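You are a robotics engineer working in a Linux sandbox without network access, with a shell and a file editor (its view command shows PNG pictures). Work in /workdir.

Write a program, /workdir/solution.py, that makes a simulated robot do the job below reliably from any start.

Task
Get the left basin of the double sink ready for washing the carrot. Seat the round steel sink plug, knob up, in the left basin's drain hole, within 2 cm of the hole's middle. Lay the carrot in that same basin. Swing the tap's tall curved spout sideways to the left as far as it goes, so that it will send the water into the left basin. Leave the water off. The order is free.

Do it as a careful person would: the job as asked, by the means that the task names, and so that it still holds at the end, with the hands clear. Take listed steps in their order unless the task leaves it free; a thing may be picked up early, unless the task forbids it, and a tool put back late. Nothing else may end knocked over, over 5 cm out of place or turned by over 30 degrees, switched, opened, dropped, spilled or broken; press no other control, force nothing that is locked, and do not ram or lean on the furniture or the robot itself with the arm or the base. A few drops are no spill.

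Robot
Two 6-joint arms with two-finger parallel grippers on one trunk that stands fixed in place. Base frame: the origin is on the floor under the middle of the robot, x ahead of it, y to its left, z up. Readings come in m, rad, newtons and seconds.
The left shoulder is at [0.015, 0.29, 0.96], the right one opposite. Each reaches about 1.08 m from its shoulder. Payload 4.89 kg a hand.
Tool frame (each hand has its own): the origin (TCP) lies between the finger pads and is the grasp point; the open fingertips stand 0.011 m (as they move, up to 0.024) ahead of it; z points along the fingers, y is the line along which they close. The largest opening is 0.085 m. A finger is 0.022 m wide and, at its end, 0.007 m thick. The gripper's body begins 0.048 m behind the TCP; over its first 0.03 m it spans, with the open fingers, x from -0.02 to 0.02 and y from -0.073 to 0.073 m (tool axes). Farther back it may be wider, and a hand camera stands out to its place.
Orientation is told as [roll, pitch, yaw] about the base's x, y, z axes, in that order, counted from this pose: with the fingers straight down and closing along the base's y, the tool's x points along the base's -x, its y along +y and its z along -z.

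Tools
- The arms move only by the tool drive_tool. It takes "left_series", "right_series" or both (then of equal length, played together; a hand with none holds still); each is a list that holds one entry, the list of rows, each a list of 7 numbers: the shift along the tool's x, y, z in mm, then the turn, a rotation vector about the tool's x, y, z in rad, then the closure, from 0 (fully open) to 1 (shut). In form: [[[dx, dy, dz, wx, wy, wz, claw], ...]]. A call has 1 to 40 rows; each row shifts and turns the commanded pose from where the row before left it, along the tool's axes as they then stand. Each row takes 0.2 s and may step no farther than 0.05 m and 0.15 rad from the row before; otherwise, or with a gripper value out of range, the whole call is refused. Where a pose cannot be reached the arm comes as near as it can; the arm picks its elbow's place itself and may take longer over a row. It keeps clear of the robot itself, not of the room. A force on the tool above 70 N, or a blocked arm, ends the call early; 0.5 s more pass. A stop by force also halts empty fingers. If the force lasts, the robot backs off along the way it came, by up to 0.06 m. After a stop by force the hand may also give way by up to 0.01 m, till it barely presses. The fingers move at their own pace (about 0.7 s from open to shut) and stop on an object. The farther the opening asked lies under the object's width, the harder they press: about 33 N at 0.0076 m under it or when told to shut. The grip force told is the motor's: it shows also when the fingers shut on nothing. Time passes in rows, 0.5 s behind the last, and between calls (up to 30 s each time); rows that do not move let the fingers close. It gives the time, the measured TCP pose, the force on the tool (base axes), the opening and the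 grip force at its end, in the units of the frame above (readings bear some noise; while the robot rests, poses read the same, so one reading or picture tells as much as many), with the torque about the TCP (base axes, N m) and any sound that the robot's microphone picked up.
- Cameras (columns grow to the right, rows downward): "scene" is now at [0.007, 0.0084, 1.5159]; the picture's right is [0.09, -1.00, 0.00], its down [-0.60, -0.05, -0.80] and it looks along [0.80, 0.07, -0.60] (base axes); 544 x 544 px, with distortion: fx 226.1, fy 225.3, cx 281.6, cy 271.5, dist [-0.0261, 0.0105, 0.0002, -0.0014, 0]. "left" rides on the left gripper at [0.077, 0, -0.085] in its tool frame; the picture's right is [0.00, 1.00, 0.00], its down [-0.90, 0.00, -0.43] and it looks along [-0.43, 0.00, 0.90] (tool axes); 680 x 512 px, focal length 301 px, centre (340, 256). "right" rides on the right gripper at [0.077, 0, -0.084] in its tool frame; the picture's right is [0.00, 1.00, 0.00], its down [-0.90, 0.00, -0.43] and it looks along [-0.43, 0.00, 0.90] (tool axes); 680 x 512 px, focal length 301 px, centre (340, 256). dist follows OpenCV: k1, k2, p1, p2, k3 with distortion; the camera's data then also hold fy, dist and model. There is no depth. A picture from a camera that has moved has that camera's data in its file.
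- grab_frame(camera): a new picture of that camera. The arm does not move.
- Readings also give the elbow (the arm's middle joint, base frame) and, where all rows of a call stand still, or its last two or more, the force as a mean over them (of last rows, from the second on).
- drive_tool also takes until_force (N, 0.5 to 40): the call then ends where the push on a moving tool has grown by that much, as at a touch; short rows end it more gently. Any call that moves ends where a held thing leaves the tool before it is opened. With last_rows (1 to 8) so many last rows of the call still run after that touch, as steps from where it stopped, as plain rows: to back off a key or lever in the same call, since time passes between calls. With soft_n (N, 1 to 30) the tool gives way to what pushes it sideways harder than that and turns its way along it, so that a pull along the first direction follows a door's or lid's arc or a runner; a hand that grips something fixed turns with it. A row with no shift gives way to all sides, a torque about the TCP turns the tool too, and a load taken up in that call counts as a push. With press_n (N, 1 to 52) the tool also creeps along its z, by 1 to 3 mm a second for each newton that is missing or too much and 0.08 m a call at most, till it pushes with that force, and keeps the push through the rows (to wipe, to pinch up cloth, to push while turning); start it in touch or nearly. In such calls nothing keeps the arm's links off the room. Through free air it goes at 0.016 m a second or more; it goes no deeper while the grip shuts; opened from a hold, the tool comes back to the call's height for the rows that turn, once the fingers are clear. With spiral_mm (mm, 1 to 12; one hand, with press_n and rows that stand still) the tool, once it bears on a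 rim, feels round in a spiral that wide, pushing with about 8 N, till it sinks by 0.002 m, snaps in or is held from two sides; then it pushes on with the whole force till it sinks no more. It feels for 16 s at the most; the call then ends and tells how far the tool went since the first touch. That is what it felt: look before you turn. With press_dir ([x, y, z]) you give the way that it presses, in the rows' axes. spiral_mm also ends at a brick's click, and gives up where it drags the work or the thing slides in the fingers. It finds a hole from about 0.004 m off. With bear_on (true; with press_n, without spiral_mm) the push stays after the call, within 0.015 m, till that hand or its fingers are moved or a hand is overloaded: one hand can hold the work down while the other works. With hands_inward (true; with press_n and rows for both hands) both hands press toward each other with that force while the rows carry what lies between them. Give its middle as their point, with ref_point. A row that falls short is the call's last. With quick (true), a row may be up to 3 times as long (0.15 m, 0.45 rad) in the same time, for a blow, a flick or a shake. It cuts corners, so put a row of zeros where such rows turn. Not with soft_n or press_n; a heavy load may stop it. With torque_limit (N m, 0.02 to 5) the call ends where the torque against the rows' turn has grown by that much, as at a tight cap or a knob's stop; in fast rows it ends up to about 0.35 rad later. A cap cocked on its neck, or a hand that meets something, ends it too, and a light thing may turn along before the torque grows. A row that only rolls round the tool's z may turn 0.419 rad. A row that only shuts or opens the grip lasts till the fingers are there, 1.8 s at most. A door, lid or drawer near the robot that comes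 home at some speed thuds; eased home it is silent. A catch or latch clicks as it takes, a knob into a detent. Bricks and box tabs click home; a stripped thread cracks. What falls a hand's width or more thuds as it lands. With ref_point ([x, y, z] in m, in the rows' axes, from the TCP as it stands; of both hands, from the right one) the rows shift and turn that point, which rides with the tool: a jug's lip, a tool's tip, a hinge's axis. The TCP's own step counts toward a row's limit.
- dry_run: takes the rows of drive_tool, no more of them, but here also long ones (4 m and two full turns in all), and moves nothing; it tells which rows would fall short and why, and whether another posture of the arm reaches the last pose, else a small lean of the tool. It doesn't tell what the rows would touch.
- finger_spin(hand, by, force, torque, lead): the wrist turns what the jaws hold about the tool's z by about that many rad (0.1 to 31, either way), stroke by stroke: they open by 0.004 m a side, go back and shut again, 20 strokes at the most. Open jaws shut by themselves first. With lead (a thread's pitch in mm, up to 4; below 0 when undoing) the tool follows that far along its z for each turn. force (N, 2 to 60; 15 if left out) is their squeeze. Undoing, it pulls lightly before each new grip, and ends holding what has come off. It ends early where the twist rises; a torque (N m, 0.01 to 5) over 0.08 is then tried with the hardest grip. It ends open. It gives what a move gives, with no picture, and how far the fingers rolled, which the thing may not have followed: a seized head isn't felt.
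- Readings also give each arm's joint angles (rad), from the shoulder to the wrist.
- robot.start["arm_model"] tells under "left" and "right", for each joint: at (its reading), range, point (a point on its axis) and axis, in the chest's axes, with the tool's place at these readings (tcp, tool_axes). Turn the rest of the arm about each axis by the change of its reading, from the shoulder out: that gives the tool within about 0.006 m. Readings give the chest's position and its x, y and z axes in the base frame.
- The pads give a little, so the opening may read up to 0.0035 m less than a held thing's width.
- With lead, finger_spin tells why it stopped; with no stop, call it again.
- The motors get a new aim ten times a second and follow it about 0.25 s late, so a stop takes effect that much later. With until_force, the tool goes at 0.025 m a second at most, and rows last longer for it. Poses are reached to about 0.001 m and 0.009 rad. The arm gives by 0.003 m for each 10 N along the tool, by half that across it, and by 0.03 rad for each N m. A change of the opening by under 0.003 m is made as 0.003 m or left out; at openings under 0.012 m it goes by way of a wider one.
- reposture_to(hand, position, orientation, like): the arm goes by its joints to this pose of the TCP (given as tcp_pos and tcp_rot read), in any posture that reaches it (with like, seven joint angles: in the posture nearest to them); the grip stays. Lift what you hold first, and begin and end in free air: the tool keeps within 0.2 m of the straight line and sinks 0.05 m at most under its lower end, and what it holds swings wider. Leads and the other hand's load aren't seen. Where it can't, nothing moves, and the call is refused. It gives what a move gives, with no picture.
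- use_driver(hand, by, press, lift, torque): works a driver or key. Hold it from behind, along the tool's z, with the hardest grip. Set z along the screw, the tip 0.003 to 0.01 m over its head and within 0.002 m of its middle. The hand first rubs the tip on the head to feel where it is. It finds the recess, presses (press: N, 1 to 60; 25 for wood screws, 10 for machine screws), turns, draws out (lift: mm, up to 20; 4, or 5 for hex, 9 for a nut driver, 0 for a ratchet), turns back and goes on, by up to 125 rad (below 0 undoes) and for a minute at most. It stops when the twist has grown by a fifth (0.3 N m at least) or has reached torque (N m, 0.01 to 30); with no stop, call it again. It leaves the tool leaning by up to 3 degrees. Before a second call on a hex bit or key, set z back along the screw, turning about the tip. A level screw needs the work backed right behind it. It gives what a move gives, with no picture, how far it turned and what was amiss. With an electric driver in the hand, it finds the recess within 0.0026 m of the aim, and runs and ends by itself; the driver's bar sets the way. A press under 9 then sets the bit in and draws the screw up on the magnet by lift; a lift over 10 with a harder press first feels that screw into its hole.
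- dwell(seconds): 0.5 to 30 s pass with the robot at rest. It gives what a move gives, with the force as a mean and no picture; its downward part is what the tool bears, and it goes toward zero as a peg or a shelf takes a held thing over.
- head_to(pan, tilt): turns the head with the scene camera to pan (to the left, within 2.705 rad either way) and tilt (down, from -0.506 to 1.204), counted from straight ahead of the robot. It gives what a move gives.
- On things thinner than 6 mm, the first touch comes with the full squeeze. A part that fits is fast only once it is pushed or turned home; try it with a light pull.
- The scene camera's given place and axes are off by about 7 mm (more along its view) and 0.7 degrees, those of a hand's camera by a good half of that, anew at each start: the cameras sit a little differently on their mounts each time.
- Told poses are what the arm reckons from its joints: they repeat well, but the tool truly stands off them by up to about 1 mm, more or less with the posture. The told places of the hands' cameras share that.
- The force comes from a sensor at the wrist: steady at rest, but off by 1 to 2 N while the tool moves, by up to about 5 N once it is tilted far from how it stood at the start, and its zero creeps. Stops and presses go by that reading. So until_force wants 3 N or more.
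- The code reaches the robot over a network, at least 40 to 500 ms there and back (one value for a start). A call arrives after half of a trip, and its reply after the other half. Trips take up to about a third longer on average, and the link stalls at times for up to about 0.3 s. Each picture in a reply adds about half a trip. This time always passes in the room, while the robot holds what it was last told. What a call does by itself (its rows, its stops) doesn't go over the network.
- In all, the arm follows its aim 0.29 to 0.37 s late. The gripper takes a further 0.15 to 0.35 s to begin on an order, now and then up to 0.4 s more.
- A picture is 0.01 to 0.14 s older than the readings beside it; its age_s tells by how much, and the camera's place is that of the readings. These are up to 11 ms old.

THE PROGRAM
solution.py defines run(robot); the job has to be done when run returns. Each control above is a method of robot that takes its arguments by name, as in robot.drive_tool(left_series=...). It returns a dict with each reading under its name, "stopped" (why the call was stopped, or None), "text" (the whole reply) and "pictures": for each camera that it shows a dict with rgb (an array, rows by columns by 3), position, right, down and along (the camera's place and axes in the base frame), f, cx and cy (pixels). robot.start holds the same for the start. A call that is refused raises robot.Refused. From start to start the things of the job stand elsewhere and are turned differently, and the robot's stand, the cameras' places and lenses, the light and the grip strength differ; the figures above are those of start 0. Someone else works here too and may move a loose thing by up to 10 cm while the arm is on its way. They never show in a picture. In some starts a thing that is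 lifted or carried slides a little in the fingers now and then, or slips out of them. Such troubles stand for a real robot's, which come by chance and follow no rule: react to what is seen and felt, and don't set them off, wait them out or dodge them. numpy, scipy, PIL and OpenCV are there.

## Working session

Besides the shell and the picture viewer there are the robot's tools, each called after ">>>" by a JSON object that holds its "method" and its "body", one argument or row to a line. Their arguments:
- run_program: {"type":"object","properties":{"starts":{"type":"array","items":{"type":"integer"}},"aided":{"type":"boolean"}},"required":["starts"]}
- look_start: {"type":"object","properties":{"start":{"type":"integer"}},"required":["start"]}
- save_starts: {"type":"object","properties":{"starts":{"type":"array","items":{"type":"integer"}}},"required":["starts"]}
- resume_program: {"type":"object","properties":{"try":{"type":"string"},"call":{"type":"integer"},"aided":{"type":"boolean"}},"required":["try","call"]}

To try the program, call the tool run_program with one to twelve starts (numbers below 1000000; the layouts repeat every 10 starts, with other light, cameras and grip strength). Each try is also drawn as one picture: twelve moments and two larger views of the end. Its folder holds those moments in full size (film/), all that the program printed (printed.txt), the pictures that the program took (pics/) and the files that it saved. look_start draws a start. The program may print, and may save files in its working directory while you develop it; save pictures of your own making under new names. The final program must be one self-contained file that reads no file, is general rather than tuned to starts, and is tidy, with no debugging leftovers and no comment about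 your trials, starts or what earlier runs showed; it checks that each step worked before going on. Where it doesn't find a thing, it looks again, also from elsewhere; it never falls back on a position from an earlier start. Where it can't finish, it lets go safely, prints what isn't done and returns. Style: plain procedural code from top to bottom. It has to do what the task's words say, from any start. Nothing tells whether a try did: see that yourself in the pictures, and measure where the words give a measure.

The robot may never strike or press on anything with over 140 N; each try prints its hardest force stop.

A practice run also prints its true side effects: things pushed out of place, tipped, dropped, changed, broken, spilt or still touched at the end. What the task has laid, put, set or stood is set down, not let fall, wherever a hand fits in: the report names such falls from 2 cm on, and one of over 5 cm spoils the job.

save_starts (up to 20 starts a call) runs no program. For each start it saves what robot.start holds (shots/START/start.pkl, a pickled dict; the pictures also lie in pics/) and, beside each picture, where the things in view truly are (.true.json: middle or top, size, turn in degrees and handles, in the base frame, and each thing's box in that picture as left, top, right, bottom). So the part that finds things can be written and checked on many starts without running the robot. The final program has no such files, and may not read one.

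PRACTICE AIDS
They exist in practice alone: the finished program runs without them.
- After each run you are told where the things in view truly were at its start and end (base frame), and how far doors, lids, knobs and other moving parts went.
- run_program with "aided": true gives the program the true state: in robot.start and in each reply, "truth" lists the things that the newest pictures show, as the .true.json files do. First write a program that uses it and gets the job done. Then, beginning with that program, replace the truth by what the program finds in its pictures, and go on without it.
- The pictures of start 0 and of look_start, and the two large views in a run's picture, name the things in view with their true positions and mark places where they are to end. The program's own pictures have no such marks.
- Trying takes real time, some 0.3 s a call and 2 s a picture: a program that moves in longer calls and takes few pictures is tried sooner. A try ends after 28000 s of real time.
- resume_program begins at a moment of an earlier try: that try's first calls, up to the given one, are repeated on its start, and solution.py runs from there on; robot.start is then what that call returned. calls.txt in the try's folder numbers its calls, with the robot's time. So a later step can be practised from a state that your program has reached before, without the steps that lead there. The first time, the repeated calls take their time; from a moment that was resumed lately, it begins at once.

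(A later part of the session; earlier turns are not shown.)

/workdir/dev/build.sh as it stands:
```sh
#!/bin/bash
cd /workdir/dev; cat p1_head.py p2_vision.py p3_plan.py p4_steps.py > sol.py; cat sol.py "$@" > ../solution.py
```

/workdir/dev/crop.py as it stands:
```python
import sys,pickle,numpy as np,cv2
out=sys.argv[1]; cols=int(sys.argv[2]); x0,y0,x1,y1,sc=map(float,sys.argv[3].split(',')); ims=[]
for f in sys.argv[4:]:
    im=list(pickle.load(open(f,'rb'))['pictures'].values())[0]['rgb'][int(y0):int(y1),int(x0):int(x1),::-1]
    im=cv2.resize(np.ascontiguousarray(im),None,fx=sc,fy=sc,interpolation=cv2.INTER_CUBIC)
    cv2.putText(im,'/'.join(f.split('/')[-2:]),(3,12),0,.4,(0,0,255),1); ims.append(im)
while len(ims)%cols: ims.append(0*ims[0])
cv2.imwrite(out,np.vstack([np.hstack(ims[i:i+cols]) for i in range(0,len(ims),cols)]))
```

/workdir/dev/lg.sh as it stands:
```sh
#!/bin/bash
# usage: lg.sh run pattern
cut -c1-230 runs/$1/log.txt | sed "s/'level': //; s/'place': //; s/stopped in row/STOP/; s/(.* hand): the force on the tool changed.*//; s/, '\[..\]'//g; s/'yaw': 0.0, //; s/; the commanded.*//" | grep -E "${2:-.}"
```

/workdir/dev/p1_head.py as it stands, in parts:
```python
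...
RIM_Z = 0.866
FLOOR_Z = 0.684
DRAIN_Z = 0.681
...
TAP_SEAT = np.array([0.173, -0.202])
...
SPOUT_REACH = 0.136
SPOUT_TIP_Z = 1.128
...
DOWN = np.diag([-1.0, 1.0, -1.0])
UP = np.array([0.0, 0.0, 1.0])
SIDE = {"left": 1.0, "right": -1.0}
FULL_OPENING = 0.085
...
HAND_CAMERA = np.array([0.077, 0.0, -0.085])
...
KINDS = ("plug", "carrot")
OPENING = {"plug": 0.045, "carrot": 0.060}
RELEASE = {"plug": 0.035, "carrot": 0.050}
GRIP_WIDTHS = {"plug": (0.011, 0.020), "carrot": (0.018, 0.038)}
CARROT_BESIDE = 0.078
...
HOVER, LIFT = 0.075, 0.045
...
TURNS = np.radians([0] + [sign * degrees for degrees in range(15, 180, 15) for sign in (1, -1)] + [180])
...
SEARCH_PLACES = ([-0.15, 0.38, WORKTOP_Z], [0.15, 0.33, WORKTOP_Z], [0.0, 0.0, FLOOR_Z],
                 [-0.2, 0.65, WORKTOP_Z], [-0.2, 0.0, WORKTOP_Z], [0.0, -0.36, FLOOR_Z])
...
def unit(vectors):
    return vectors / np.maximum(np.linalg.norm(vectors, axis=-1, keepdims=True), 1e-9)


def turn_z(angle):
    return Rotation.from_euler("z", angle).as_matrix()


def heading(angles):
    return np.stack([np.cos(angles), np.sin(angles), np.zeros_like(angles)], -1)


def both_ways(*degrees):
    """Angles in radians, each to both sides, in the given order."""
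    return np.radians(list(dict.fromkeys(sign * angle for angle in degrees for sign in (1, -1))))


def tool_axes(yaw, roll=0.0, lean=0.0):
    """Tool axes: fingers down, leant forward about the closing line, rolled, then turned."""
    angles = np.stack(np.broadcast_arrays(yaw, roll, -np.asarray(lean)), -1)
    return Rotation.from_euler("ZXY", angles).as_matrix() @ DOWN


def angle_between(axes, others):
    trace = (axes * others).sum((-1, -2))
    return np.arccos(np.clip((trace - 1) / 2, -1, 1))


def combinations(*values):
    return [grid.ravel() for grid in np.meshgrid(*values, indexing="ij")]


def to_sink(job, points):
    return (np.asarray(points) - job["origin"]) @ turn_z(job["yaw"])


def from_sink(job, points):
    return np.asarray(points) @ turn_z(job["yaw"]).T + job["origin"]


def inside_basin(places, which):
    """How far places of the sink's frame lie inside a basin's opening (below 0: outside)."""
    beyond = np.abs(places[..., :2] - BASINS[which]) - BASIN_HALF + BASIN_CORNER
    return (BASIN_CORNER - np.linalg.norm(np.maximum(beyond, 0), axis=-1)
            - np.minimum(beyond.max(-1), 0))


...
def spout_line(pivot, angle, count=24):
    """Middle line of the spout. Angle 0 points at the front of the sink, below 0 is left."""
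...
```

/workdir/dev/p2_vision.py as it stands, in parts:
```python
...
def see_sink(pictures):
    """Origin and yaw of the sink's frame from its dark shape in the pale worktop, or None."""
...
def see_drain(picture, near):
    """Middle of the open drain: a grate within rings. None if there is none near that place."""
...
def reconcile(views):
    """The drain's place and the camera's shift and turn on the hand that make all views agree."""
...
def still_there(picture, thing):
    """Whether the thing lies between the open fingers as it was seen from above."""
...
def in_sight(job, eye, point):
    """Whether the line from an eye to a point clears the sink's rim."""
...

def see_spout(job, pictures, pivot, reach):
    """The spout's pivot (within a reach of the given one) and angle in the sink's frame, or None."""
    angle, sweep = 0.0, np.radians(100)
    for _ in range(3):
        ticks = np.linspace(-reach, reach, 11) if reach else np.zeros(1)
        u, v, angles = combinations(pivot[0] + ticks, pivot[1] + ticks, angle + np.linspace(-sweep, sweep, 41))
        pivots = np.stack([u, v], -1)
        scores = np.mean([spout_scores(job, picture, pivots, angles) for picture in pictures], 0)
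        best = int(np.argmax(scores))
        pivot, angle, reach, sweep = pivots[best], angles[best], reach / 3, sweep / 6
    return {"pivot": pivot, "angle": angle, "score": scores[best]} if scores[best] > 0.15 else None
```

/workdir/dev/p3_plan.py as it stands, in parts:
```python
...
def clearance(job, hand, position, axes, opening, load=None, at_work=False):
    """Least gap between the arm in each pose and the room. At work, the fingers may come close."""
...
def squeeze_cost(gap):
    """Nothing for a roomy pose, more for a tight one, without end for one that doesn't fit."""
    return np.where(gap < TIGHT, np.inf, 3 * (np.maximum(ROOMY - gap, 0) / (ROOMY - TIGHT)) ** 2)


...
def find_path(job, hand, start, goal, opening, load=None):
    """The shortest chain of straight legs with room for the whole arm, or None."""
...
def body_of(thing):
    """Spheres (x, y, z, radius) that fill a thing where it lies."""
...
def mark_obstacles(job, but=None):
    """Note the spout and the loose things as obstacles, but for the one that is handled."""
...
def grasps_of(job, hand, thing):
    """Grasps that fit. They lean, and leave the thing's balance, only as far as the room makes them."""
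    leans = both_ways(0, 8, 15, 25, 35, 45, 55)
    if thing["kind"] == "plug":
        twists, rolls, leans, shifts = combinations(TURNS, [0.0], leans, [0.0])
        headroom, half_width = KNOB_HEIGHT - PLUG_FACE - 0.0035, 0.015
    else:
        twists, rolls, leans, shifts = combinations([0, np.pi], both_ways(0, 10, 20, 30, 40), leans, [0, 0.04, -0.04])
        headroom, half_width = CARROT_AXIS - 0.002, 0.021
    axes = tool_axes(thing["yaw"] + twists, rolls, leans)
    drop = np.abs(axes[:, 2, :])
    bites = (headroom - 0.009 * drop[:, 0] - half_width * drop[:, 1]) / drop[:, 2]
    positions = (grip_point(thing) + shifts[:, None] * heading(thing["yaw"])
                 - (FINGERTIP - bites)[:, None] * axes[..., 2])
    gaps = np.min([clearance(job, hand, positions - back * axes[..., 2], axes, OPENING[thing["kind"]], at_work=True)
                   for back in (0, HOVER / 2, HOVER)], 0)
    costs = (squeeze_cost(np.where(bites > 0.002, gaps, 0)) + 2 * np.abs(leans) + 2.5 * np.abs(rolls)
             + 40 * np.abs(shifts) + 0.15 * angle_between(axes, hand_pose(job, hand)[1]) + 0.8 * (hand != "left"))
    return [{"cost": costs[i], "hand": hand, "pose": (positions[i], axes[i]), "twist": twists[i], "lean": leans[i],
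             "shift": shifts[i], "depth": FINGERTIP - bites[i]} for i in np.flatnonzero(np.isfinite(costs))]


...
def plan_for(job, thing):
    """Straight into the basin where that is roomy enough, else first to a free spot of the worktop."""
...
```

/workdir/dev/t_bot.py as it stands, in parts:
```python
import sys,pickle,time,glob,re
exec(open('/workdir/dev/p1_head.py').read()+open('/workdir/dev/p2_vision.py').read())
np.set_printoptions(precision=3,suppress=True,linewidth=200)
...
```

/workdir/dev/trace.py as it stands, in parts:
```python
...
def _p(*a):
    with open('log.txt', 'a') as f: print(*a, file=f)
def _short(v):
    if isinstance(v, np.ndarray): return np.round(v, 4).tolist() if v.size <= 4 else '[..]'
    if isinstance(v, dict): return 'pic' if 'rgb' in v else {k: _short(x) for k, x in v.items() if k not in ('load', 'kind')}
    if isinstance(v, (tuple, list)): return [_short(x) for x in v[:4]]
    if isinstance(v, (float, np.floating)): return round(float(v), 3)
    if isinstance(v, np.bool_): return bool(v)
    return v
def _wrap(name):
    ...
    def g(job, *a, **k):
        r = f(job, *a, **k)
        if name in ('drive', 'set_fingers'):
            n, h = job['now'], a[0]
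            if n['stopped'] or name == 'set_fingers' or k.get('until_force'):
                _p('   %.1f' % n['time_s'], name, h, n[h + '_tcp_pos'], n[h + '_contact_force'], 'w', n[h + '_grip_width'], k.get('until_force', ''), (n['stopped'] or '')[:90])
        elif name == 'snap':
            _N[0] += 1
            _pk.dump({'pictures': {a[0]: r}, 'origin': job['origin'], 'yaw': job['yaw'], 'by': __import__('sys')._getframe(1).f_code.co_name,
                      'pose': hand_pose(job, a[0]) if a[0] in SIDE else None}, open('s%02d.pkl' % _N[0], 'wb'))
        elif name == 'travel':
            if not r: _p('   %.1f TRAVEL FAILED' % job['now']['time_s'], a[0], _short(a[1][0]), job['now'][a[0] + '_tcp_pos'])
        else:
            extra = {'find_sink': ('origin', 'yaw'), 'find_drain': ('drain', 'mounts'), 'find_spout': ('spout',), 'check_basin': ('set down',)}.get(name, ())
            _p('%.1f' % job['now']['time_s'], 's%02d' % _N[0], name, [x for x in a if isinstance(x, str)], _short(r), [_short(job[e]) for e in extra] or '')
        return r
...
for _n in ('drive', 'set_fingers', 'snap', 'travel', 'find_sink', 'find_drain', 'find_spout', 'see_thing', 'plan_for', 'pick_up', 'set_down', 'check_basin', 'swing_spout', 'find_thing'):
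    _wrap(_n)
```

```bash
cd /workdir; cat > dev/p4_steps.py <<'E'
# ---------------------------------------------------------------- motion

def hand_pose(job, hand):
    now = job["now"]
    return np.array(now[hand + "_tcp_pos"]), Rotation.from_euler("xyz", now[hand + "_tcp_rot"]).as_matrix() @ DOWN


def grip_width(job, hand):
    return job["now"][hand + "_grip_width"]


def holds(job, hand):
    return job["opening"][hand] == 0 and grip_width(job, hand) > 0.005


def backed_off(pose, distance):
    return pose[0] - distance * pose[1][:, 2], pose[1]


def raised(pose, height):
    return pose[0] + height * UP, pose[1]


def drive(job, hand, poses, step=0.03, pause=True, **options):
    """Go through poses in straight legs. False if the robot stopped on the way."""
    claw = 1 - job["opening"][hand] / FULL_OPENING
    (position, axes), rows = hand_pose(job, hand), []
    for goal, goal_axes in poses:
        turn = Rotation.from_matrix(axes.T @ goal_axes).as_rotvec()
        count = int(np.ceil(max(np.linalg.norm(goal - position) / step, np.linalg.norm(turn) / 0.1, 1)))
        if rows and pause:
            rows.append([0.0] * 6 + [claw])
        for share in np.arange(count) / count:
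            shift = (goal - position) @ axes @ Rotation.from_rotvec(turn * share).as_matrix()
            rows.append([float(value) for value in (*(1000 * shift / count), *(turn / count), claw)])
        position, axes = goal, goal_axes
    for first in range(0, len(rows), 40):
        job["now"] = job["robot"].drive_tool(**{hand + "_series": [rows[first:first + 40]]}, **options)
        if job["now"]["stopped"]:
            return False
    return True


def set_fingers(job, hand, opening):
    job["opening"][hand] = opening
    job["now"] = job["robot"].drive_tool(**{hand + "_series": [[[0.0] * 6 + [1 - opening / FULL_OPENING]]]})


def travel(job, hand, goal, load=None):
    """Go to a pose by a free path. False if it isn't reached or the load is lost."""
    opening = max(job["opening"][hand], grip_width(job, hand))
    for attempt in range(4):
        position, axes = hand_pose(job, hand)
        if load is not None and not holds(job, hand):
            return False
        if np.linalg.norm(position - goal[0]) < 0.004 and angle_between(axes, goal[1]) < 0.03:
            return True
        path = attempt < 3 and find_path(job, hand, (position, axes), goal, opening, load)
        if not path:
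            return False
        low = min(position[2], goal[0][2]) < RIM_Z
        drive(job, hand, path, 0.02 if low or load is not None else 0.03)


def park(job, hand):
    return travel(job, hand, (np.array([0.32, 0.42 * SIDE[hand], 1.28]), DOWN))


def reach_empty(job, hand, pose, opening):
    """Park the other hand, then bring this one to a pose with its fingers at an opening."""
    park(job, "right" if hand == "left" else "left")
    job["opening"][hand] = opening
    arrived = travel(job, hand, pose)
    if arrived and abs(grip_width(job, hand) - opening) > 0.005:
        set_fingers(job, hand, opening)
    return arrived


# ---------------------------------------------------------------- looking

def snap(job, camera):
    """A new picture, with the camera's place and axes corrected where its mount has been measured."""
    picture = dict(job["robot"].grab_frame(camera=camera)["pictures"][camera])
    if camera in job["mounts"]:
        axes, (shift, turn) = hand_pose(job, camera)[1], job["mounts"][camera]
        picture["position"] = picture["position"] + axes @ shift
        for name in ("right", "down", "along"):
            picture[name] = Rotation.from_rotvec(axes @ turn).apply(picture[name])
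    return picture


def look_at(job, target, distance, hands=("left", "right"), yaws=TURNS, leans=(0.0, 0.15, 0.3, 0.5)):
    """Bring a hand's camera where it has the target in clear view; its picture, or None."""
    yaws, leans = combinations(yaws, leans)
    axes = tool_axes(yaws, 0.0, leans)
    eyes = target - distance * axes @ unit(np.array([-0.27, 0, 1]))
    positions = eyes - axes @ HAND_CAMERA
    options = []
    for hand in hands:
        gaps = clearance(job, hand, positions, axes, FULL_OPENING) * in_sight(job, eyes, target)
        costs = squeeze_cost(gaps) + np.abs(leans - leans[0]) + 0.4 * np.abs(yaws - yaws[0]) + (hand != hands[0])
        options += [(costs[i], hand, i) for i in np.argsort(costs)[:3] if np.isfinite(costs[i])]
    for _, hand, index in sorted(options):
        if reach_empty(job, hand, (positions[index], axes[index]), FULL_OPENING):
            return snap(job, hand)
    return None


def find_sink(job):
    """Set the sink's frame from the first pictures, else from views with the head turned."""
    found = see_sink(job["robot"].start["pictures"].values())
    for pan, tilt in ((0.0, 0.75), (-0.4, 0.65), (0.4, 0.65), (0.1, 0.9)):
        if not found:
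            job["now"] = job["robot"].head_to(pan=pan, tilt=tilt)
            found = see_sink([snap(job, "scene")])
    if found:
        job["origin"], job["yaw"] = found
    return bool(found)


def find_spout(job):
    """Measure the spout from two sides, and from further sides if need be."""
    target, pictures = from_sink(job, [*TAP_SEAT, 1.10]), []
    for yaw in (-0.15, 0.35, 0.1, 0.6):
        yaws = job["yaw"] + yaw + both_ways(0, 6)
        picture = look_at(job, target, 0.44, ("right",), yaws, (1.0, 0.8, 1.2))
        pictures += [picture] if picture else []
        found = len(pictures) > 1 and see_spout(job, pictures)
        if found:
            job["spout"] = found
            mark_obstacles(job)
            return True
    return False


def find_drain(job):
    """Measure the drain from several sides; that also tells how the left camera sits on its hand."""
    near, views = from_sink(job, DRAIN_Z * UP), []
    for distance, yaw in ((0.38, 0.0), (0.2, 1.3), (0.2, -1.3), (0.3, -0.6), (0.3, 0.6), (0.25, 0.0)):
        picture = len(views) < 3 and look_at(job, near, distance, ("left",), TURNS + yaw)
        seen = see_drain(picture, near) if picture else None
        if seen is not None:
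            near = seen
            views.append((hand_pose(job, "left")[1], np.array(picture["position"]), seen))
    if views:
        job["drain"], job["mounts"]["left"] = reconcile(views)
        if job["spout"]:
            job["spout"]["pivot"] = job["spout"]["pivot"] - to_sink(job, job["drain"])[:2]
        job["origin"] = job["drain"] * [1, 1, 0]
    return bool(views)


def see_thing(job, kind, picture):
    return picture and (see_plug if kind == "plug" else see_carrot)(job, picture)


def find_thing(job, kind, empty_places=()):
    """Look for a thing with all cameras, then from above: first where it was last, then all over."""
    mark_obstacles(job)
    places = [from_sink(job, place) for place in SEARCH_PLACES]
    if kind in job["last place"]:
        places.sort(key=lambda place: np.linalg.norm((place - job["last place"][kind])[:2]))
    for place in [None] + places:
        if place is not None:
            look_at(job, place, 0.38, ("left", "right") if to_sink(job, place)[1] > -0.2 else ("right", "left"))
        for camera in ("left", "scene", "right"):
            thing = see_thing(job, kind, snap(job, camera))
            if thing and all(np.linalg.norm(thing["place"] - empty) > 0.02 for empty in empty_places):
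                return thing
    return None


# ---------------------------------------------------------------- plug and carrot

def hover_over(job, kind):
    """Bring the open hand over a thing until a close look agrees with the plan; that plan, or None."""
    empty_places = []
    for _ in range(7):
        thing = job["things"][kind] = job["things"][kind] or find_thing(job, kind, empty_places)
        mark_obstacles(job, but=kind)
        plan = thing and plan_for(job, thing)
        if not plan:
            return None
        mark_obstacles(job)
        job["last place"][kind] = thing["place"]
        hand, (position, axes) = plan["hand"], plan["pose"]
        if not reach_empty(job, hand, backed_off(plan["pose"], HOVER), OPENING[kind]):
            job["failed grasps"].append(plan["pose"])
            continue
        seen = job["things"][kind] = see_thing(job, kind, snap(job, hand))
        if not seen:
            job["failed grasps"].append(plan["pose"])
            empty_places.append(thing["place"])
            continue
        shift = seen["place"] - thing["place"]
        turn = (seen["yaw"] - thing["yaw"] + np.pi) % (2 * np.pi) - np.pi
        if np.linalg.norm(shift) < 0.012 and abs(turn) < 0.12:
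            return dict(plan, pose=(position + shift, turn_z(turn) @ axes), thing=seen)
    return None


def pick_up(job, kind, plan):
    """Go down, look again, grip and lift. False, with the hand open and raised, if nothing is held."""
    hand, pose = plan["hand"], plan["pose"]
    drive(job, hand, [backed_off(pose, 0.04)], 0.015)
    drive(job, hand, [pose], 0.005, until_force=6)
    if np.linalg.norm(hand_pose(job, hand)[0] - pose[0]) < 0.012 and still_there(snap(job, hand), plan["thing"]):
        set_fingers(job, hand, 0.0)
        if GRIP_WIDTHS[kind][0] < grip_width(job, hand) < GRIP_WIDTHS[kind][1]:
            drive(job, hand, [backed_off(pose, LIFT / abs(pose[1][2, 2]))], 0.012)
            if holds(job, hand):
                return True
    job["failed grasps"].append(pose)
    set_fingers(job, hand, OPENING[kind])
    drive(job, hand, [backed_off(pose, HOVER)], 0.015)
    return False


def set_down(job, kind, plan, pose):
    """Carry the thing over a pose, lower it till it bears and let go. False if that didn't work."""
    hand = plan["hand"]
    if not travel(job, hand, raised(pose, LIFT), plan["load"]):
        return False
    drive(job, hand, [raised(pose, 0.03)], 0.005, until_force=5)
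    for force in (5, 10):
        drive(job, hand, [raised(pose, -0.025)], 0.003, until_force=force)
        height = hand_pose(job, hand)[0][2] - pose[0][2]
        if height < 0.005 or not holds(job, hand):
            break
    if not holds(job, hand) or not -0.02 < height < 0.03:
        drive(job, hand, [raised(pose, LIFT)], 0.012)
        return False
    set_fingers(job, hand, RELEASE[kind])
    drive(job, hand, [backed_off(hand_pose(job, hand), HOVER)], 0.015)
    return True


def let_go(job, hand):
    """Lower whatever the hand still holds till it bears on something, and open the fingers."""
    if holds(job, hand):
        pose = hand_pose(job, hand)
        drive(job, hand, [raised(pose, FLOOR_Z - pose[0][2])], 0.005, until_force=5)
        set_fingers(job, hand, grip_width(job, hand) + 0.02)
        drive(job, hand, [pose], 0.015)


def move_thing(job, kind):
    """One attempt to bring a thing to its place. False if it wasn't found or can't be reached."""
    plan = hover_over(job, kind)
    job["things"][kind] = None
    mark_obstacles(job)
    if plan and pick_up(job, kind, plan):
        if set_down(job, kind, plan, plan["rest"]):
            job["placed"][kind] = plan["spot"] is None
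        elif holds(job, plan["hand"]):
            job["failed grasps"].append(plan["pose"])
            if not set_down(job, kind, plan, plan["pose"]):
                let_go(job, plan["hand"])
        job["last place"][kind] = hand_pose(job, plan["hand"])[0]
    return bool(plan)


def lies_right(job, thing):
    if not thing or thing["level"] != FLOOR_Z:
        return False
    if thing["kind"] == "plug":
        tolerance = 0.005 if job["attempts"]["plug"] < 4 else 0.012
        return np.linalg.norm((thing["place"] - job["drain"])[:2]) < tolerance
    return inside_basin(to_sink(job, body_of(thing)[:, :3]), 0).min() > 0.015


def check_basin(job):
    """Look into the basin and keep only those things as placed that lie right there."""
    placed = [kind for kind in KINDS if job["placed"][kind]]
    seen = {}
    for distance, yaw in ((0.38, 0.0), (0.3, 0.7), (0.3, -0.7)):
        if not all(seen.get(kind) for kind in placed):
            picture = look_at(job, job["drain"], distance, yaws=TURNS + yaw)
            seen = {kind: seen.get(kind) or see_thing(job, kind, picture) for kind in placed}
    for kind in placed:
        job["things"][kind], job["placed"][kind] = seen[kind], lies_right(job, seen[kind])
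    mark_obstacles(job)


def fill_basin(job):
    """Place the plug, then the carrot; a carrot that is in the plug's way goes first."""
    while True:
        waiting = [kind for kind in KINDS if not job["placed"][kind] and job["attempts"][kind] < ATTEMPTS]
        if not waiting:
            return
        carrot = job["things"]["carrot"]
        kind = waiting[-1] if carrot and carrot["level"] == FLOOR_Z else waiting[0]
        job["attempts"][kind] += 1 if move_thing(job, kind) else 4
        if job["placed"][kind]:
            check_basin(job)


# ---------------------------------------------------------------- spout

def push_pose(job, angle, out=0.0):
    """The shut fingers, pointing at the riser, level with the end of the spout at this angle."""
    place = job["spout"]["pivot"] - (SPOUT_REACH - 0.003 + out) * heading(angle)[:2]
    return from_sink(job, [*place, SPOUT_TIP_Z + 0.022]), tool_axes(job["yaw"] + 0.6 * angle, 0.0, 1.0)


def finger_angle(job):
    offset = job["spout"]["pivot"] - to_sink(job, hand_pose(job, "right")[0])[:2]
    return np.arctan2(offset[1], offset[0])


def swing_spout(job):
    """Push the spout round with the side of the shut fingers till it meets its stop, then look."""
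    if not job["spout"] and not find_spout(job):
        return False
    angle, firm = job["spout"]["angle"] + 0.38, False
    if not reach_empty(job, "right", push_pose(job, angle, 0.07), 0.0):
        return False
    if drive(job, "right", [push_pose(job, angle)], 0.005, until_force=6):
        for _ in range(5):
            arc = [push_pose(job, along) for along in np.arange(angle - 0.02, -1.9, -0.02)]
            free = drive(job, "right", arc, 0.004, pause=False, until_force=6)
            firm = not free and abs(finger_angle(job) - angle) < 0.03
            angle = finger_angle(job)
            if firm or free:
                break
        drive(job, "right", [push_pose(job, angle + 0.15)], 0.008)
        job["spout"]["angle"] = angle - 0.2
    drive(job, "right", [push_pose(job, finger_angle(job), 0.08)], 0.015)
    mark_obstacles(job)
    if not find_spout(job):
        return False
    outlet = spout_line(job["spout"]["pivot"], job["spout"]["angle"])[-1]
    return firm and abs(job["spout"]["angle"] - (angle - 0.2)) < 0.15 and inside_basin(outlet, 0) > 0.01


# ---------------------------------------------------------------- the job

def measure_arm(model, chest):
    """Link lengths and the shoulder's place, from the robot's own description of an arm."""
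    points, axes = np.array(model["point"]), np.array(model["axis"])
    return {"shoulder": points[0] + chest,
            "upper": np.linalg.norm(np.cross(points[3] - points[1], axes[1])),
            "fore": np.linalg.norm(np.cross(points[4] - points[3], axes[1])),
            "offset": abs((points[5] - points[0]) @ axes[1]),
            "wrist": np.linalg.norm(np.cross(points[6] - points[5], axes[6])),
            "tool": abs((model["tcp"] - points[5]) @ axes[6])}


def new_job(robot):
    """All that the program knows, as a dict that the steps share."""
    start = robot.start
    return {"robot": robot, "now": start, "opening": dict.fromkeys(SIDE, FULL_OPENING), "mounts": {},
            "arms": {hand: measure_arm(start["arm_model"][hand], start["chest position"]) for hand in SIDE},
            "origin": None, "yaw": 0.0, "drain": None, "spout": None, "obstacles": [],
            "things": dict.fromkeys(KINDS), "last place": {}, "failed grasps": [],
            "attempts": dict.fromkeys(KINDS, 0), "placed": dict.fromkeys(KINDS, False), "swung": False}


def undone(job):
    steps = {"the plug is not seated in the left drain": job["placed"]["plug"],
             "the carrot is not laid in the left basin": job["placed"]["carrot"],
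             "the spout is not swung to its left stop": job["swung"]}
    return [step for step, done in steps.items() if not done]


def ready_basin(job):
    for kind in KINDS:
        job["things"][kind] = see_thing(job, kind, job["robot"].start["pictures"]["scene"])
    mark_obstacles(job)
    find_spout(job)
    for _ in range(3):
        if job["drain"] is not None or find_drain(job):
            fill_basin(job)
        job["swung"] = swing_spout(job)
        check_basin(job)
        if not undone(job):
            return


def run(robot):
    job = new_job(robot)
    try:
        if find_sink(job):
            ready_basin(job)
    except robot.Refused as refusal:
        print("The robot refused a call:", refusal)
    if job["origin"] is not None:
        for hand in SIDE:
            let_go(job, hand)
            park(job, hand)
    print("Not done: " + "; ".join(undone(job)) if undone(job) else "Done: the left basin is ready.")
E
python - <<'E'
p='dev/p2_vision.py'; s=open(p).read()
s=s.replace('''def see_spout(job, pictures, pivot, reach):
    """The spout's pivot (within a reach of the given one) and angle in the sink's frame, or None."""
    angle, sweep = 0.0, np.radians(100)
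    for _ in range(3):
        ticks = np.linspace(-reach, reach, 11) if reach else np.zeros(1)
''','''def see_spout(job, pictures):
    """The spout's pivot and angle in the sink's frame, searched from coarse to fine, or None."""
    pivot, reach, angle, sweep = TAP_SEAT, 0.04, 0.0, np.radians(100)
    for _ in range(3):
        ticks = np.linspace(-reach, reach, 11)
''')
open(p,'w').write(s)
p='dev/p3_plan.py'; s=open(p).read()
s=s.replace('''0.8 * (hand != "left"))
''','''0.8 * (hand != "left"))
    for position, failed_axes in job["failed grasps"]:
        costs += 0.3 * (np.linalg.norm(positions - position, axis=-1) < 0.02) * (angle_between(axes, failed_axes) < 0.3)
''')
open(p,'w').write(s)
p='dev/p1_head.py'; s=open(p).read()
s=s.replace('"carrot": (0.018, 0.038)}','"carrot": (0.018, 0.038)}').replace("OPENING = {","ATTEMPTS = 12\nOPENING = {",1) if "ATTEMPTS" not in s else s
open(p,'w').write(s)
p='dev/trace.py'; s=open(p).read()
s=s.replace("('set down',)","('placed',)").replace("if k not in ('load', 'kind')","if k not in ('load', 'kind', 'thing')")
s=s.replace("    _wrap(_n)","    _wrap(_n)\n_st = still_there\ndef still_there(p, t):\n    r = _st(p, t)\n    if not r: _p('   NOT THERE', t['kind'])\n    return r")
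open(p,'w').write(s)
E
grep -n "ATTEMPTS\|OPENING =" dev/p1_head.py; dev/build.sh trace.py; python -m pyflakes dev/sol.py 2>&1 | head
```

```text
51:FULL_OPENING = 0.085
57:ATTEMPTS = 12
58:OPENING = {"plug": 0.045, "carrot": 0.060}
python3.13: No module named pyflakes
```

>>> {"method": "run_program", "body": {
  "starts": [10,11,13,14,15,16,17,18]
}}

```text
start 10: the program ran to its end; ended at 201 s after 88 calls; force stops 0; side effects: none; picture: runs/011_start10/film.png
truly, at the start (base frame, m): sink plug middle [0.366, 0.401, 0.874], turned -23.0 degrees; left plug hole top [0.557, -0.032, 0.68], turned -90.0 degrees; carrot middle [0.769, 0.418, 0.876], turned -173.0 degrees; left sink basin top [0.557, -0.032, 0.684], turned -90.0 degrees; tap spout middle [0.687, -0.25, 1.131], turned to 20.0 degrees (shut 20.0, open -45.0)
truly, at the end (base frame, m): sink plug middle [0.558, -0.033, 0.695], turned -24.0 degrees; left plug hole top [0.557, -0.032, 0.68], turned -90.0 degrees; carrot middle [0.54, -0.108, 0.7], turned 166.0 degrees; left sink basin top [0.557, -0.032, 0.684], turned -90.0 degrees; tap spout middle [0.701, -0.199, 1.131], turned to -50.0 degrees (shut 20.0, open -45.0); bin liner middle [0.672, 0.568, 1.132]; scrap bin middle [0.672, 0.568, 1.102], turned -90.0 degrees
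truly, parts that move: tap spout turns from 20 (shut) to -45 (open) degrees: 20 at the start, -50 to 20 on the way, -50 at the end; tap lever turns from 0 (shut) to 35 (open) degrees: 0 at the start, 0 to 0 on the way, 0 at the end; tap temperature knob turns from 0 (shut) to 80 (open) degrees: 0 at the start, 0 to 0 on the way, 0 at the end; tip-out tray turns from 0 (shut) to 40 (open) degrees: -0 at the start, -0 to -0 on the way, -0 at the end; utensil drawer slides from 0 (shut) to 380 (open) mm: 0 at the start, 0 to 0 on the way, 0 at the end
Done: the left basin is ready.

start 11: the program ran to its end; ended at 144 s after 56 calls; force stops 0; side effects: none; picture: runs/011_start11/film.png
truly, at the start (base frame, m): sink plug middle [0.507, 0.396, 0.874], turned 147.0 degrees; left plug hole top [0.557, -0.032, 0.68], turned -90.0 degrees; carrot middle [0.768, 0.268, 0.876], turned -13.0 degrees; left sink basin top [0.557, -0.032, 0.684], turned -90.0 degrees; tap spout middle [0.687, -0.249, 1.131], turned to 20.0 degrees (shut 20.0, open -45.0)
truly, at the end (base frame, m): sink plug middle [0.556, -0.033, 0.694], turned 147.0 degrees; left plug hole top [0.557, -0.032, 0.68], turned -90.0 degrees; carrot middle [0.579, 0.038, 0.7], turned -15.0 degrees; left sink basin top [0.557, -0.032, 0.684], turned -90.0 degrees; tap spout middle [0.701, -0.199, 1.131], turned to -50.0 degrees (shut 20.0, open -45.0); bin liner middle [0.672, 0.569, 1.132]; scrap bin middle [0.672, 0.568, 1.102], turned -90.0 degrees
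truly, parts that move: tap spout turns from 20 (shut) to -45 (open) degrees: 20 at the start, -50 to 20 on the way, -50 at the end; tap lever turns from 0 (shut) to 35 (open) degrees: 0 at the start, 0 to 0 on the way, 0 at the end; tap temperature knob turns from 0 (shut) to 80 (open) degrees: 0 at the start, 0 to 0 on the way, 0 at the end; tip-out tray turns from 0 (shut) to 40 (open) degrees: -0 at the start, -0 to -0 on the way, -0 at the end; utensil drawer slides from 0 (shut) to 380 (open) mm: 0 at the start, 0 to 0 on the way, 0 at the end
Done: the left basin is ready.

start 13: the program ran to its end; ended at 156 s after 70 calls; force stops 0; side effects: none; picture: runs/011_start13/film.png
truly, at the start (base frame, m): sink plug middle [0.444, 0.328, 0.874], turned 117.0 degrees; left plug hole top [0.557, -0.032, 0.68], turned -90.0 degrees; carrot middle [0.739, 0.334, 0.876], turned 36.0 degrees; left sink basin top [0.557, -0.032, 0.684], turned -90.0 degrees; tap spout middle [0.687, -0.249, 1.131], turned to 20.0 degrees (shut 20.0, open -45.0)
truly, at the end (base frame, m): sink plug middle [0.557, -0.029, 0.694], turned 115.0 degrees; left plug hole top [0.557, -0.032, 0.68], turned -90.0 degrees; carrot middle [0.482, -0.01, 0.7], turned 76.0 degrees; left sink basin top [0.557, -0.032, 0.684], turned -90.0 degrees; tap spout middle [0.701, -0.199, 1.131], turned to -50.0 degrees (shut 20.0, open -45.0); bin liner middle [0.672, 0.569, 1.132]; scrap bin middle [0.672, 0.568, 1.102], turned -90.0 degrees
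truly, parts that move: tap spout turns from 20 (shut) to -45 (open) degrees: 20 at the start, -50 to 20 on the way, -50 at the end; tap lever turns from 0 (shut) to 35 (open) degrees: 0 at the start, 0 to 0 on the way, 0 at the end; tap temperature knob turns from 0 (shut) to 80 (open) degrees: 0 at the start, 0 to 0 on the way, 0 at the end; tip-out tray turns from 0 (shut) to 40 (open) degrees: -0 at the start, -0 to -0 on the way, -0 at the end; utensil drawer slides from 0 (shut) to 380 (open) mm: 0 at the start, 0 to 0 on the way, 0 at the end
Done: the left basin is ready.

start 14: the program ran to its end; ended at 163 s after 58 calls; force stops 0; side effects: none; picture: runs/011_start14/film.png
truly, at the start (base frame, m): sink plug middle [0.543, 0.187, 0.874], turned 120.0 degrees; left plug hole top [0.807, -0.082, 0.68], turned -90.0 degrees; carrot middle [0.69, 0.381, 0.876], turned -86.0 degrees; left sink basin top [0.807, -0.082, 0.684], turned -90.0 degrees; tap spout middle [0.937, -0.3, 1.131], turned to 20.0 degrees (shut 20.0, open -45.0)
truly, at the end (base frame, m): sink plug middle [0.807, -0.082, 0.694], turned 120.0 degrees; left plug hole top [0.807, -0.082, 0.68], turned -90.0 degrees; carrot middle [0.728, -0.082, 0.7], turned -90.0 degrees; left sink basin top [0.807, -0.082, 0.684], turned -90.0 degrees; tap spout middle [0.951, -0.249, 1.131], turned to -50.0 degrees (shut 20.0, open -45.0)
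truly, parts that move: tap spout turns from 20 (shut) to -45 (open) degrees: 20 at the start, -50 to 20 on the way, -50 at the end; tap lever turns from 0 (shut) to 35 (open) degrees: 0 at the start, 0 to 0 on the way, 0 at the end; tap temperature knob turns from 0 (shut) to 80 (open) degrees: 0 at the start, 0 to 0 on the way, 0 at the end; tip-out tray turns from 0 (shut) to 40 (open) degrees: -0 at the start, -0 to -0 on the way, -0 at the end; utensil drawer slides from 0 (shut) to 380 (open) mm: 0 at the start, 0 to 0 on the way, 0 at the end
Done: the left basin is ready.

start 15: the program ran to its end; ended at 166 s after 60 calls; force stops 0; side effects: none; picture: runs/011_start15/film.png
truly, at the start (base frame, m): sink plug middle [0.319, 0.435, 0.874], turned -175.0 degrees; left plug hole top [0.557, -0.032, 0.68], turned -90.0 degrees; carrot middle [0.731, 0.328, 0.876], turned -78.0 degrees; left sink basin top [0.557, -0.032, 0.684], turned -90.0 degrees; tap spout middle [0.687, -0.25, 1.131], turned to 20.0 degrees (shut 20.0, open -45.0)
truly, at the end (base frame, m): sink plug middle [0.557, -0.033, 0.694], turned -175.0 degrees; left plug hole top [0.557, -0.032, 0.68], turned -90.0 degrees; carrot middle [0.478, -0.03, 0.7], turned -89.0 degrees; left sink basin top [0.557, -0.032, 0.684], turned -90.0 degrees; tap spout middle [0.701, -0.199, 1.131], turned to -50.0 degrees (shut 20.0, open -45.0); bin liner middle [0.672, 0.568, 1.132]; scrap bin middle [0.672, 0.568, 1.102], turned -90.0 degrees
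truly, parts that move: tap spout turns from 20 (shut) to -45 (open) degrees: 20 at the start, -50 to 20 on the way, -50 at the end; tap lever turns from 0 (shut) to 35 (open) degrees: 0 at the start, 0 to 0 on the way, 0 at the end; tap temperature knob turns from 0 (shut) to 80 (open) degrees: 0 at the start, 0 to 0 on the way, 0 at the end; tip-out tray turns from 0 (shut) to 40 (open) degrees: -0 at the start, -0 to -0 on the way, -0 at the end; utensil drawer slides from 0 (shut) to 380 (open) mm: 0 at the start, 0 to 0 on the way, 0 at the end
Done: the left basin is ready.

start 16: the program ran to its end; ended at 149 s after 59 calls; force stops 0; side effects: none; picture: runs/011_start16/film.png
truly, at the start (base frame, m): sink plug middle [0.303, 0.424, 0.874], turned -144.0 degrees; left plug hole top [0.557, -0.032, 0.68], turned -90.0 degrees; carrot middle [0.587, 0.256, 0.876], turned 158.0 degrees; left sink basin top [0.557, -0.032, 0.684], turned -90.0 degrees; tap spout middle [0.687, -0.25, 1.131], turned to 20.0 degrees (shut 20.0, open -45.0)
truly, at the end (base frame, m): sink plug middle [0.556, -0.031, 0.694], turned -144.0 degrees; left plug hole top [0.557, -0.032, 0.68], turned -90.0 degrees; carrot middle [0.518, -0.099, 0.7], turned 152.0 degrees; left sink basin top [0.557, -0.032, 0.684], turned -90.0 degrees; tap spout middle [0.701, -0.199, 1.131], turned to -50.0 degrees (shut 20.0, open -45.0); bin liner middle [0.672, 0.568, 1.132]; scrap bin middle [0.672, 0.568, 1.102], turned -90.0 degrees
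truly, parts that move: tap spout turns from 20 (shut) to -45 (open) degrees: 20 at the start, -50 to 20 on the way, -50 at the end; tap lever turns from 0 (shut) to 35 (open) degrees: 0 at the start, 0 to 0 on the way, 0 at the end; tap temperature knob turns from 0 (shut) to 80 (open) degrees: 0 at the start, 0 to 0 on the way, 0 at the end; tip-out tray turns from 0 (shut) to 40 (open) degrees: -0 at the start, -0 to -0 on the way, -0 at the end; utensil drawer slides from 0 (shut) to 380 (open) mm: 0 at the start, 0 to 0 on the way, 0 at the end
Done: the left basin is ready.

start 17: the program ran to its end; ended at 177 s after 76 calls; force stops 0; side effects: none; picture: runs/011_start17/film.png
truly, at the start (base frame, m): sink plug middle [0.322, 0.311, 0.874], turned 128.0 degrees; left plug hole top [0.557, -0.032, 0.68], turned -90.0 degrees; carrot middle [0.718, 0.384, 0.876], turned -114.0 degrees; left sink basin top [0.557, -0.032, 0.684], turned -90.0 degrees; tap spout middle [0.687, -0.25, 1.131], turned to 20.0 degrees (shut 20.0, open -45.0)
truly, at the end (base frame, m): sink plug middle [0.553, -0.031, 0.696], turned 128.0 degrees; left plug hole top [0.557, -0.032, 0.68], turned -90.0 degrees; carrot middle [0.484, 0.007, 0.7], turned -122.0 degrees; left sink basin top [0.557, -0.032, 0.684], turned -90.0 degrees; tap spout middle [0.701, -0.199, 1.131], turned to -50.0 degrees (shut 20.0, open -45.0); bin liner middle [0.672, 0.568, 1.132]; scrap bin middle [0.672, 0.568, 1.102], turned -90.0 degrees
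truly, parts that move: tap spout turns from 20 (shut) to -45 (open) degrees: 20 at the start, -50 to 20 on the way, -50 at the end; tap lever turns from 0 (shut) to 35 (open) degrees: 0 at the start, 0 to 0 on the way, 0 at the end; tap temperature knob turns from 0 (shut) to 80 (open) degrees: 0 at the start, 0 to 0 on the way, 0 at the end; tip-out tray turns from 0 (shut) to 40 (open) degrees: -0 at the start, -0 to -0 on the way, -0 at the end; utensil drawer slides from 0 (shut) to 380 (open) mm: 0 at the start, 0 to 0 on the way, 0 at the end
Done: the left basin is ready.

start 18: the program ran to its end; ended at 144 s after 58 calls; force stops 0; side effects: none; picture: runs/011_start18/film.png
truly, at the start (base frame, m): sink plug middle [0.313, 0.379, 0.874], turned 145.0 degrees; left plug hole top [0.557, 0.019, 0.68], turned -90.0 degrees; carrot middle [0.631, 0.42, 0.876], turned -124.0 degrees; left sink basin top [0.557, 0.019, 0.684], turned -90.0 degrees; tap spout middle [0.687, -0.199, 1.131], turned to 20.0 degrees (shut 20.0, open -45.0)
truly, at the end (base frame, m): sink plug middle [0.558, 0.017, 0.695], turned 147.0 degrees; left plug hole top [0.557, 0.019, 0.68], turned -90.0 degrees; carrot middle [0.49, 0.059, 0.7], turned -119.0 degrees; left sink basin top [0.557, 0.019, 0.684], turned -90.0 degrees; tap spout middle [0.701, -0.149, 1.131], turned to -50.0 degrees (shut 20.0, open -45.0); bin liner middle [0.672, 0.619, 1.132]
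truly, parts that move: tap spout turns from 20 (shut) to -45 (open) degrees: 20 at the start, -50 to 20 on the way, -50 at the end; tap lever turns from 0 (shut) to 35 (open) degrees: 0 at the start, 0 to 0 on the way, 0 at the end; tap temperature knob turns from 0 (shut) to 80 (open) degrees: 0 at the start, 0 to 0 on the way, 0 at the end; tip-out tray turns from 0 (shut) to 40 (open) degrees: -0 at the start, -0 to -0 on the way, -0 at the end; utensil drawer slides from 0 (shut) to 380 (open) mm: 0 at the start, 0 to 0 on the way, 0 at the end
Done: the left basin is ready.
```

```bash
cd /workdir; cat > dev/ev.sh <<'E'
#!/bin/bash
# events of runs
for r in "$@"; do r=${r#runs/}; e=$(dev/lg.sh $r "FAILED|NOT THERE|left the tool|(pick_up|set_down|swing_spout|find_spout|find_drain) .*False|find_thing|plan_for \[\] None|blocked|above" | cut -c1-140); [ -n "$e" ] && echo "== $r" && echo "$e"; done; true
E
chmod +x dev/ev.sh; dev/ev.sh runs/011*; dev/lg.sh 011_start17 "plug|drain|w 0.015" | cut -c1-140;  dev/lg.sh 011_start13 "plug|drain|w 0.015" | cut -c1-140
```

```text
== 011_start10
   NOT THERE carrot
85.5 s12 pick_up ['carrot'] False 
85.5 s13 find_thing ['carrot'] {[0.7379, 0.4128, 0.874], 0.86, 'yaw': -3.031, 'score': 0.915} 
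   NOT THERE carrot
94.2 s15 pick_up ['carrot'] False 
94.2 s16 find_thing ['carrot'] {[0.7378, 0.4128, 0.874], 0.86, 'yaw': -3.029, 'score': 0.915} 
118.2 s19 find_thing ['carrot'] {[0.4814, 0.3148, 0.874], 0.86, 'yaw': -3.125, 'score': 0.906} 
== 011_start13
   NOT THERE plug
43.7 s08 pick_up ['plug'] False 
43.7 s09 find_thing ['plug'] {[0.3661, 0.2955, 0.868], 0.86, 'score': 1.042} 
== 011_start17
35.8 s07 find_thing ['plug'] {[0.3245, 0.3101, 0.868], 0.86, 'score': 0.591} 
0.0 s00 see_thing ['plug'] {[0.3416, 0.326, 0.868], 0.86, 'score': 0.902} 
28.9 s05 find_drain [] True [[0.5576, -0.0305, 0.681], {'left': [[-0.0018, -0.0004, 0.0001], [-0.0084, -0.0041, -0.002]]}]
35.8 s06 see_thing ['plug'] None 
35.8 s07 see_thing ['plug'] {[0.3245, 0.3101, 0.868], 0.86, 'score': 0.591} 
35.8 s07 find_thing ['plug'] {[0.3245, 0.3101, 0.868], 0.86, 'score': 0.591} 
38.6 s08 see_thing ['plug'] {[0.3245, 0.3068, 0.868], 0.86, 'score': 0.676} 
   45.0 set_fingers left [0.3244, 0.307, 0.8948] [-0.3, 0.2, 0.0] w 0.0156  
46.5 s09 pick_up ['plug'] True 
   54.8 drive left [0.5578, -0.0299, 0.7459] [-0.6, 0.1, -0.6] w 0.0156 5 
   58.0 drive left [0.5583, -0.0315, 0.7177] [0.0, -0.1, 0.4] w 0.0156 5 STOP 13 
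61.0 s09 set_down ['plug'] True 
65.0 s10 see_thing ['plug'] {[0.5564, -0.0233, 0.692], 0.684, 'score': 1.182} 
65.0 s10 check_basin [] None [{'plug': False, 'carrot': False}]
68.7 s11 see_thing ['plug'] {[0.5604, -0.0258, 0.692], 0.684, 'score': 1.126} 
   75.2 set_fingers left [0.5609, -0.0259, 0.7187] [-0.6, -1.0, 1.0] w 0.0156  
76.8 s12 pick_up ['plug'] True 
   79.5 drive left [0.5585, -0.0312, 0.7462] [0.0, 0.4, -0.8] w 0.0156 5 
   82.5 drive left [0.559, -0.0309, 0.7179] [0.3, 0.4, -0.4] w 0.0156 5 STOP 12 
86.0 s12 set_down ['plug'] True 
88.9 s13 see_thing ['plug'] {[0.5536, -0.0285, 0.692], 0.684, 'score': 1.234} 
88.9 s13 check_basin [] None [{'plug': True, 'carrot': False}]
124.0 s17 see_thing ['plug'] {[0.5531, -0.0285, 0.692], 0.684, 'score': 1.243} 
124.0 s17 check_basin [] None [{'plug': True, 'carrot': True}]
169.6 s20 see_thing ['plug'] {[0.5544, -0.0297, 0.692], 0.684, 'score': 1.264} 
169.6 s20 check_basin [] None [{'plug': True, 'carrot': True}]
0.0 s00 see_thing ['plug'] {[0.4504, 0.318, 0.868], 0.86, 'score': 0.872} 
28.2 s05 find_drain [] True [[0.557, -0.0297, 0.681], {'left': [[-0.0046, 0.0011, -0.001], [0.0038, -0.0009, 0.0009]]}]
34.7 s06 see_thing ['plug'] {[0.4441, 0.3289, 0.868], 0.86, 'score': 1.044} 
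36.7 s07 see_thing ['plug'] {[0.4441, 0.329, 0.868], 0.86, 'score': 1.053} 
   NOT THERE plug
43.7 s08 pick_up ['plug'] False 
43.7 s09 see_thing ['plug'] {[0.3661, 0.2955, 0.868], 0.86, 'score': 1.042} 
43.7 s09 find_thing ['plug'] {[0.3661, 0.2955, 0.868], 0.86, 'score': 1.042} 
46.2 s10 see_thing ['plug'] {[0.3694, 0.2969, 0.868], 0.86, 'score': 0.982} 
   52.1 set_fingers left [0.3694, 0.2967, 0.8936] [0.2, 0.4, 0.3] w 0.0157  
53.6 s11 pick_up ['plug'] True 
   61.4 drive left [0.557, -0.0292, 0.7456] [0.1, -0.2, -0.1] w 0.0157 5 
   64.1 drive left [0.5572, -0.0296, 0.7229] [-0.2, -0.4, 0.4] w 0.0157 5 STOP 11 
   65.3 drive left [0.5573, -0.0297, 0.7228] [-0.1, -0.3, 1.1] w 0.0157 10 STOP 3 
68.3 s11 set_down ['plug'] True 
72.2 s12 see_thing ['plug'] {[0.5562, -0.0277, 0.692], 0.684, 'score': 1.197} 
72.2 s12 check_basin [] None [{'plug': True, 'carrot': False}]
104.3 s16 see_thing ['plug'] {[0.5562, -0.0277, 0.692], 0.684, 'score': 1.2} 
104.3 s16 check_basin [] None [{'plug': True, 'carrot': True}]
149.1 s19 see_thing ['plug'] {[0.5562, -0.0277, 0.692], 0.684, 'score': 1.206} 
149.1 s19 check_basin [] None [{'plug': True, 'carrot': True}]
```

```bash
cd /workdir; python dev/crop.py /tmp/m.png 4 220,110,460,390,1.5 runs/011_start17/s{06,08,09,11,12}.pkl runs/011_start10/s{12,15,18}.pkl; dev/lg.sh 011_start10 "plan_for" | cut -c1-170
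```

```text
29.9 s05 plan_for [] {'cost': 0.002, 'hand': 'left', 'pose': [[0.3596, 0.39, 0.8945]], 'twist': -1.309, 'lean': 0.0, 'shift': 0.0, 'depth': 0.01, 'total': 0.045, 'spot': 
37.4 s06 plan_for [] {'cost': 0.001, 'hand': 'left', 'pose': [[0.3664, 0.4009, 0.8945]], 'twist': -1.309, 'lean': 0.0, 'shift': 0.0, 'depth': 0.01, 'total': 0.044, 'spot'
69.3 s09 plan_for [] {'cost': 1.802, 'hand': 'left', 'pose': [[0.7186, 0.3997, 0.8893]], 'twist': 3.142, 'lean': 0.611, 'shift': 0.0, 'depth': 0.019, 'total': 2.307, 'spo
75.3 s10 plan_for [] {'cost': 2.785, 'hand': 'left', 'pose': [[0.7271, 0.4092, 0.8893]], 'twist': 3.142, 'lean': 0.611, 'shift': 0.0, 'depth': 0.019, 'total': 3.371, 'spo
85.5 s13 plan_for [] {'cost': 3.03, 'hand': 'left', 'pose': [[0.7274, 0.4089, 0.8893]], 'twist': 3.142, 'lean': 0.611, 'shift': 0.0, 'depth': 0.019, 'total': 3.615, 'spot
94.2 s16 plan_for [] {'cost': 3.167, 'hand': 'left', 'pose': [[0.6909, 0.4047, 0.8899]], 'twist': 3.142, 'lean': 0.436, 'shift': 0.04, 'depth': 0.018, 'total': 3.753, 'sp
118.2 s19 plan_for [] {'cost': 0.065, 'hand': 'left', 'pose': [[0.4814, 0.3148, 0.885]], 'twist': 3.142, 'lean': 0.0, 'shift': 0.0, 'depth': 0.011, 'total': 0.189, 'spot'
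```

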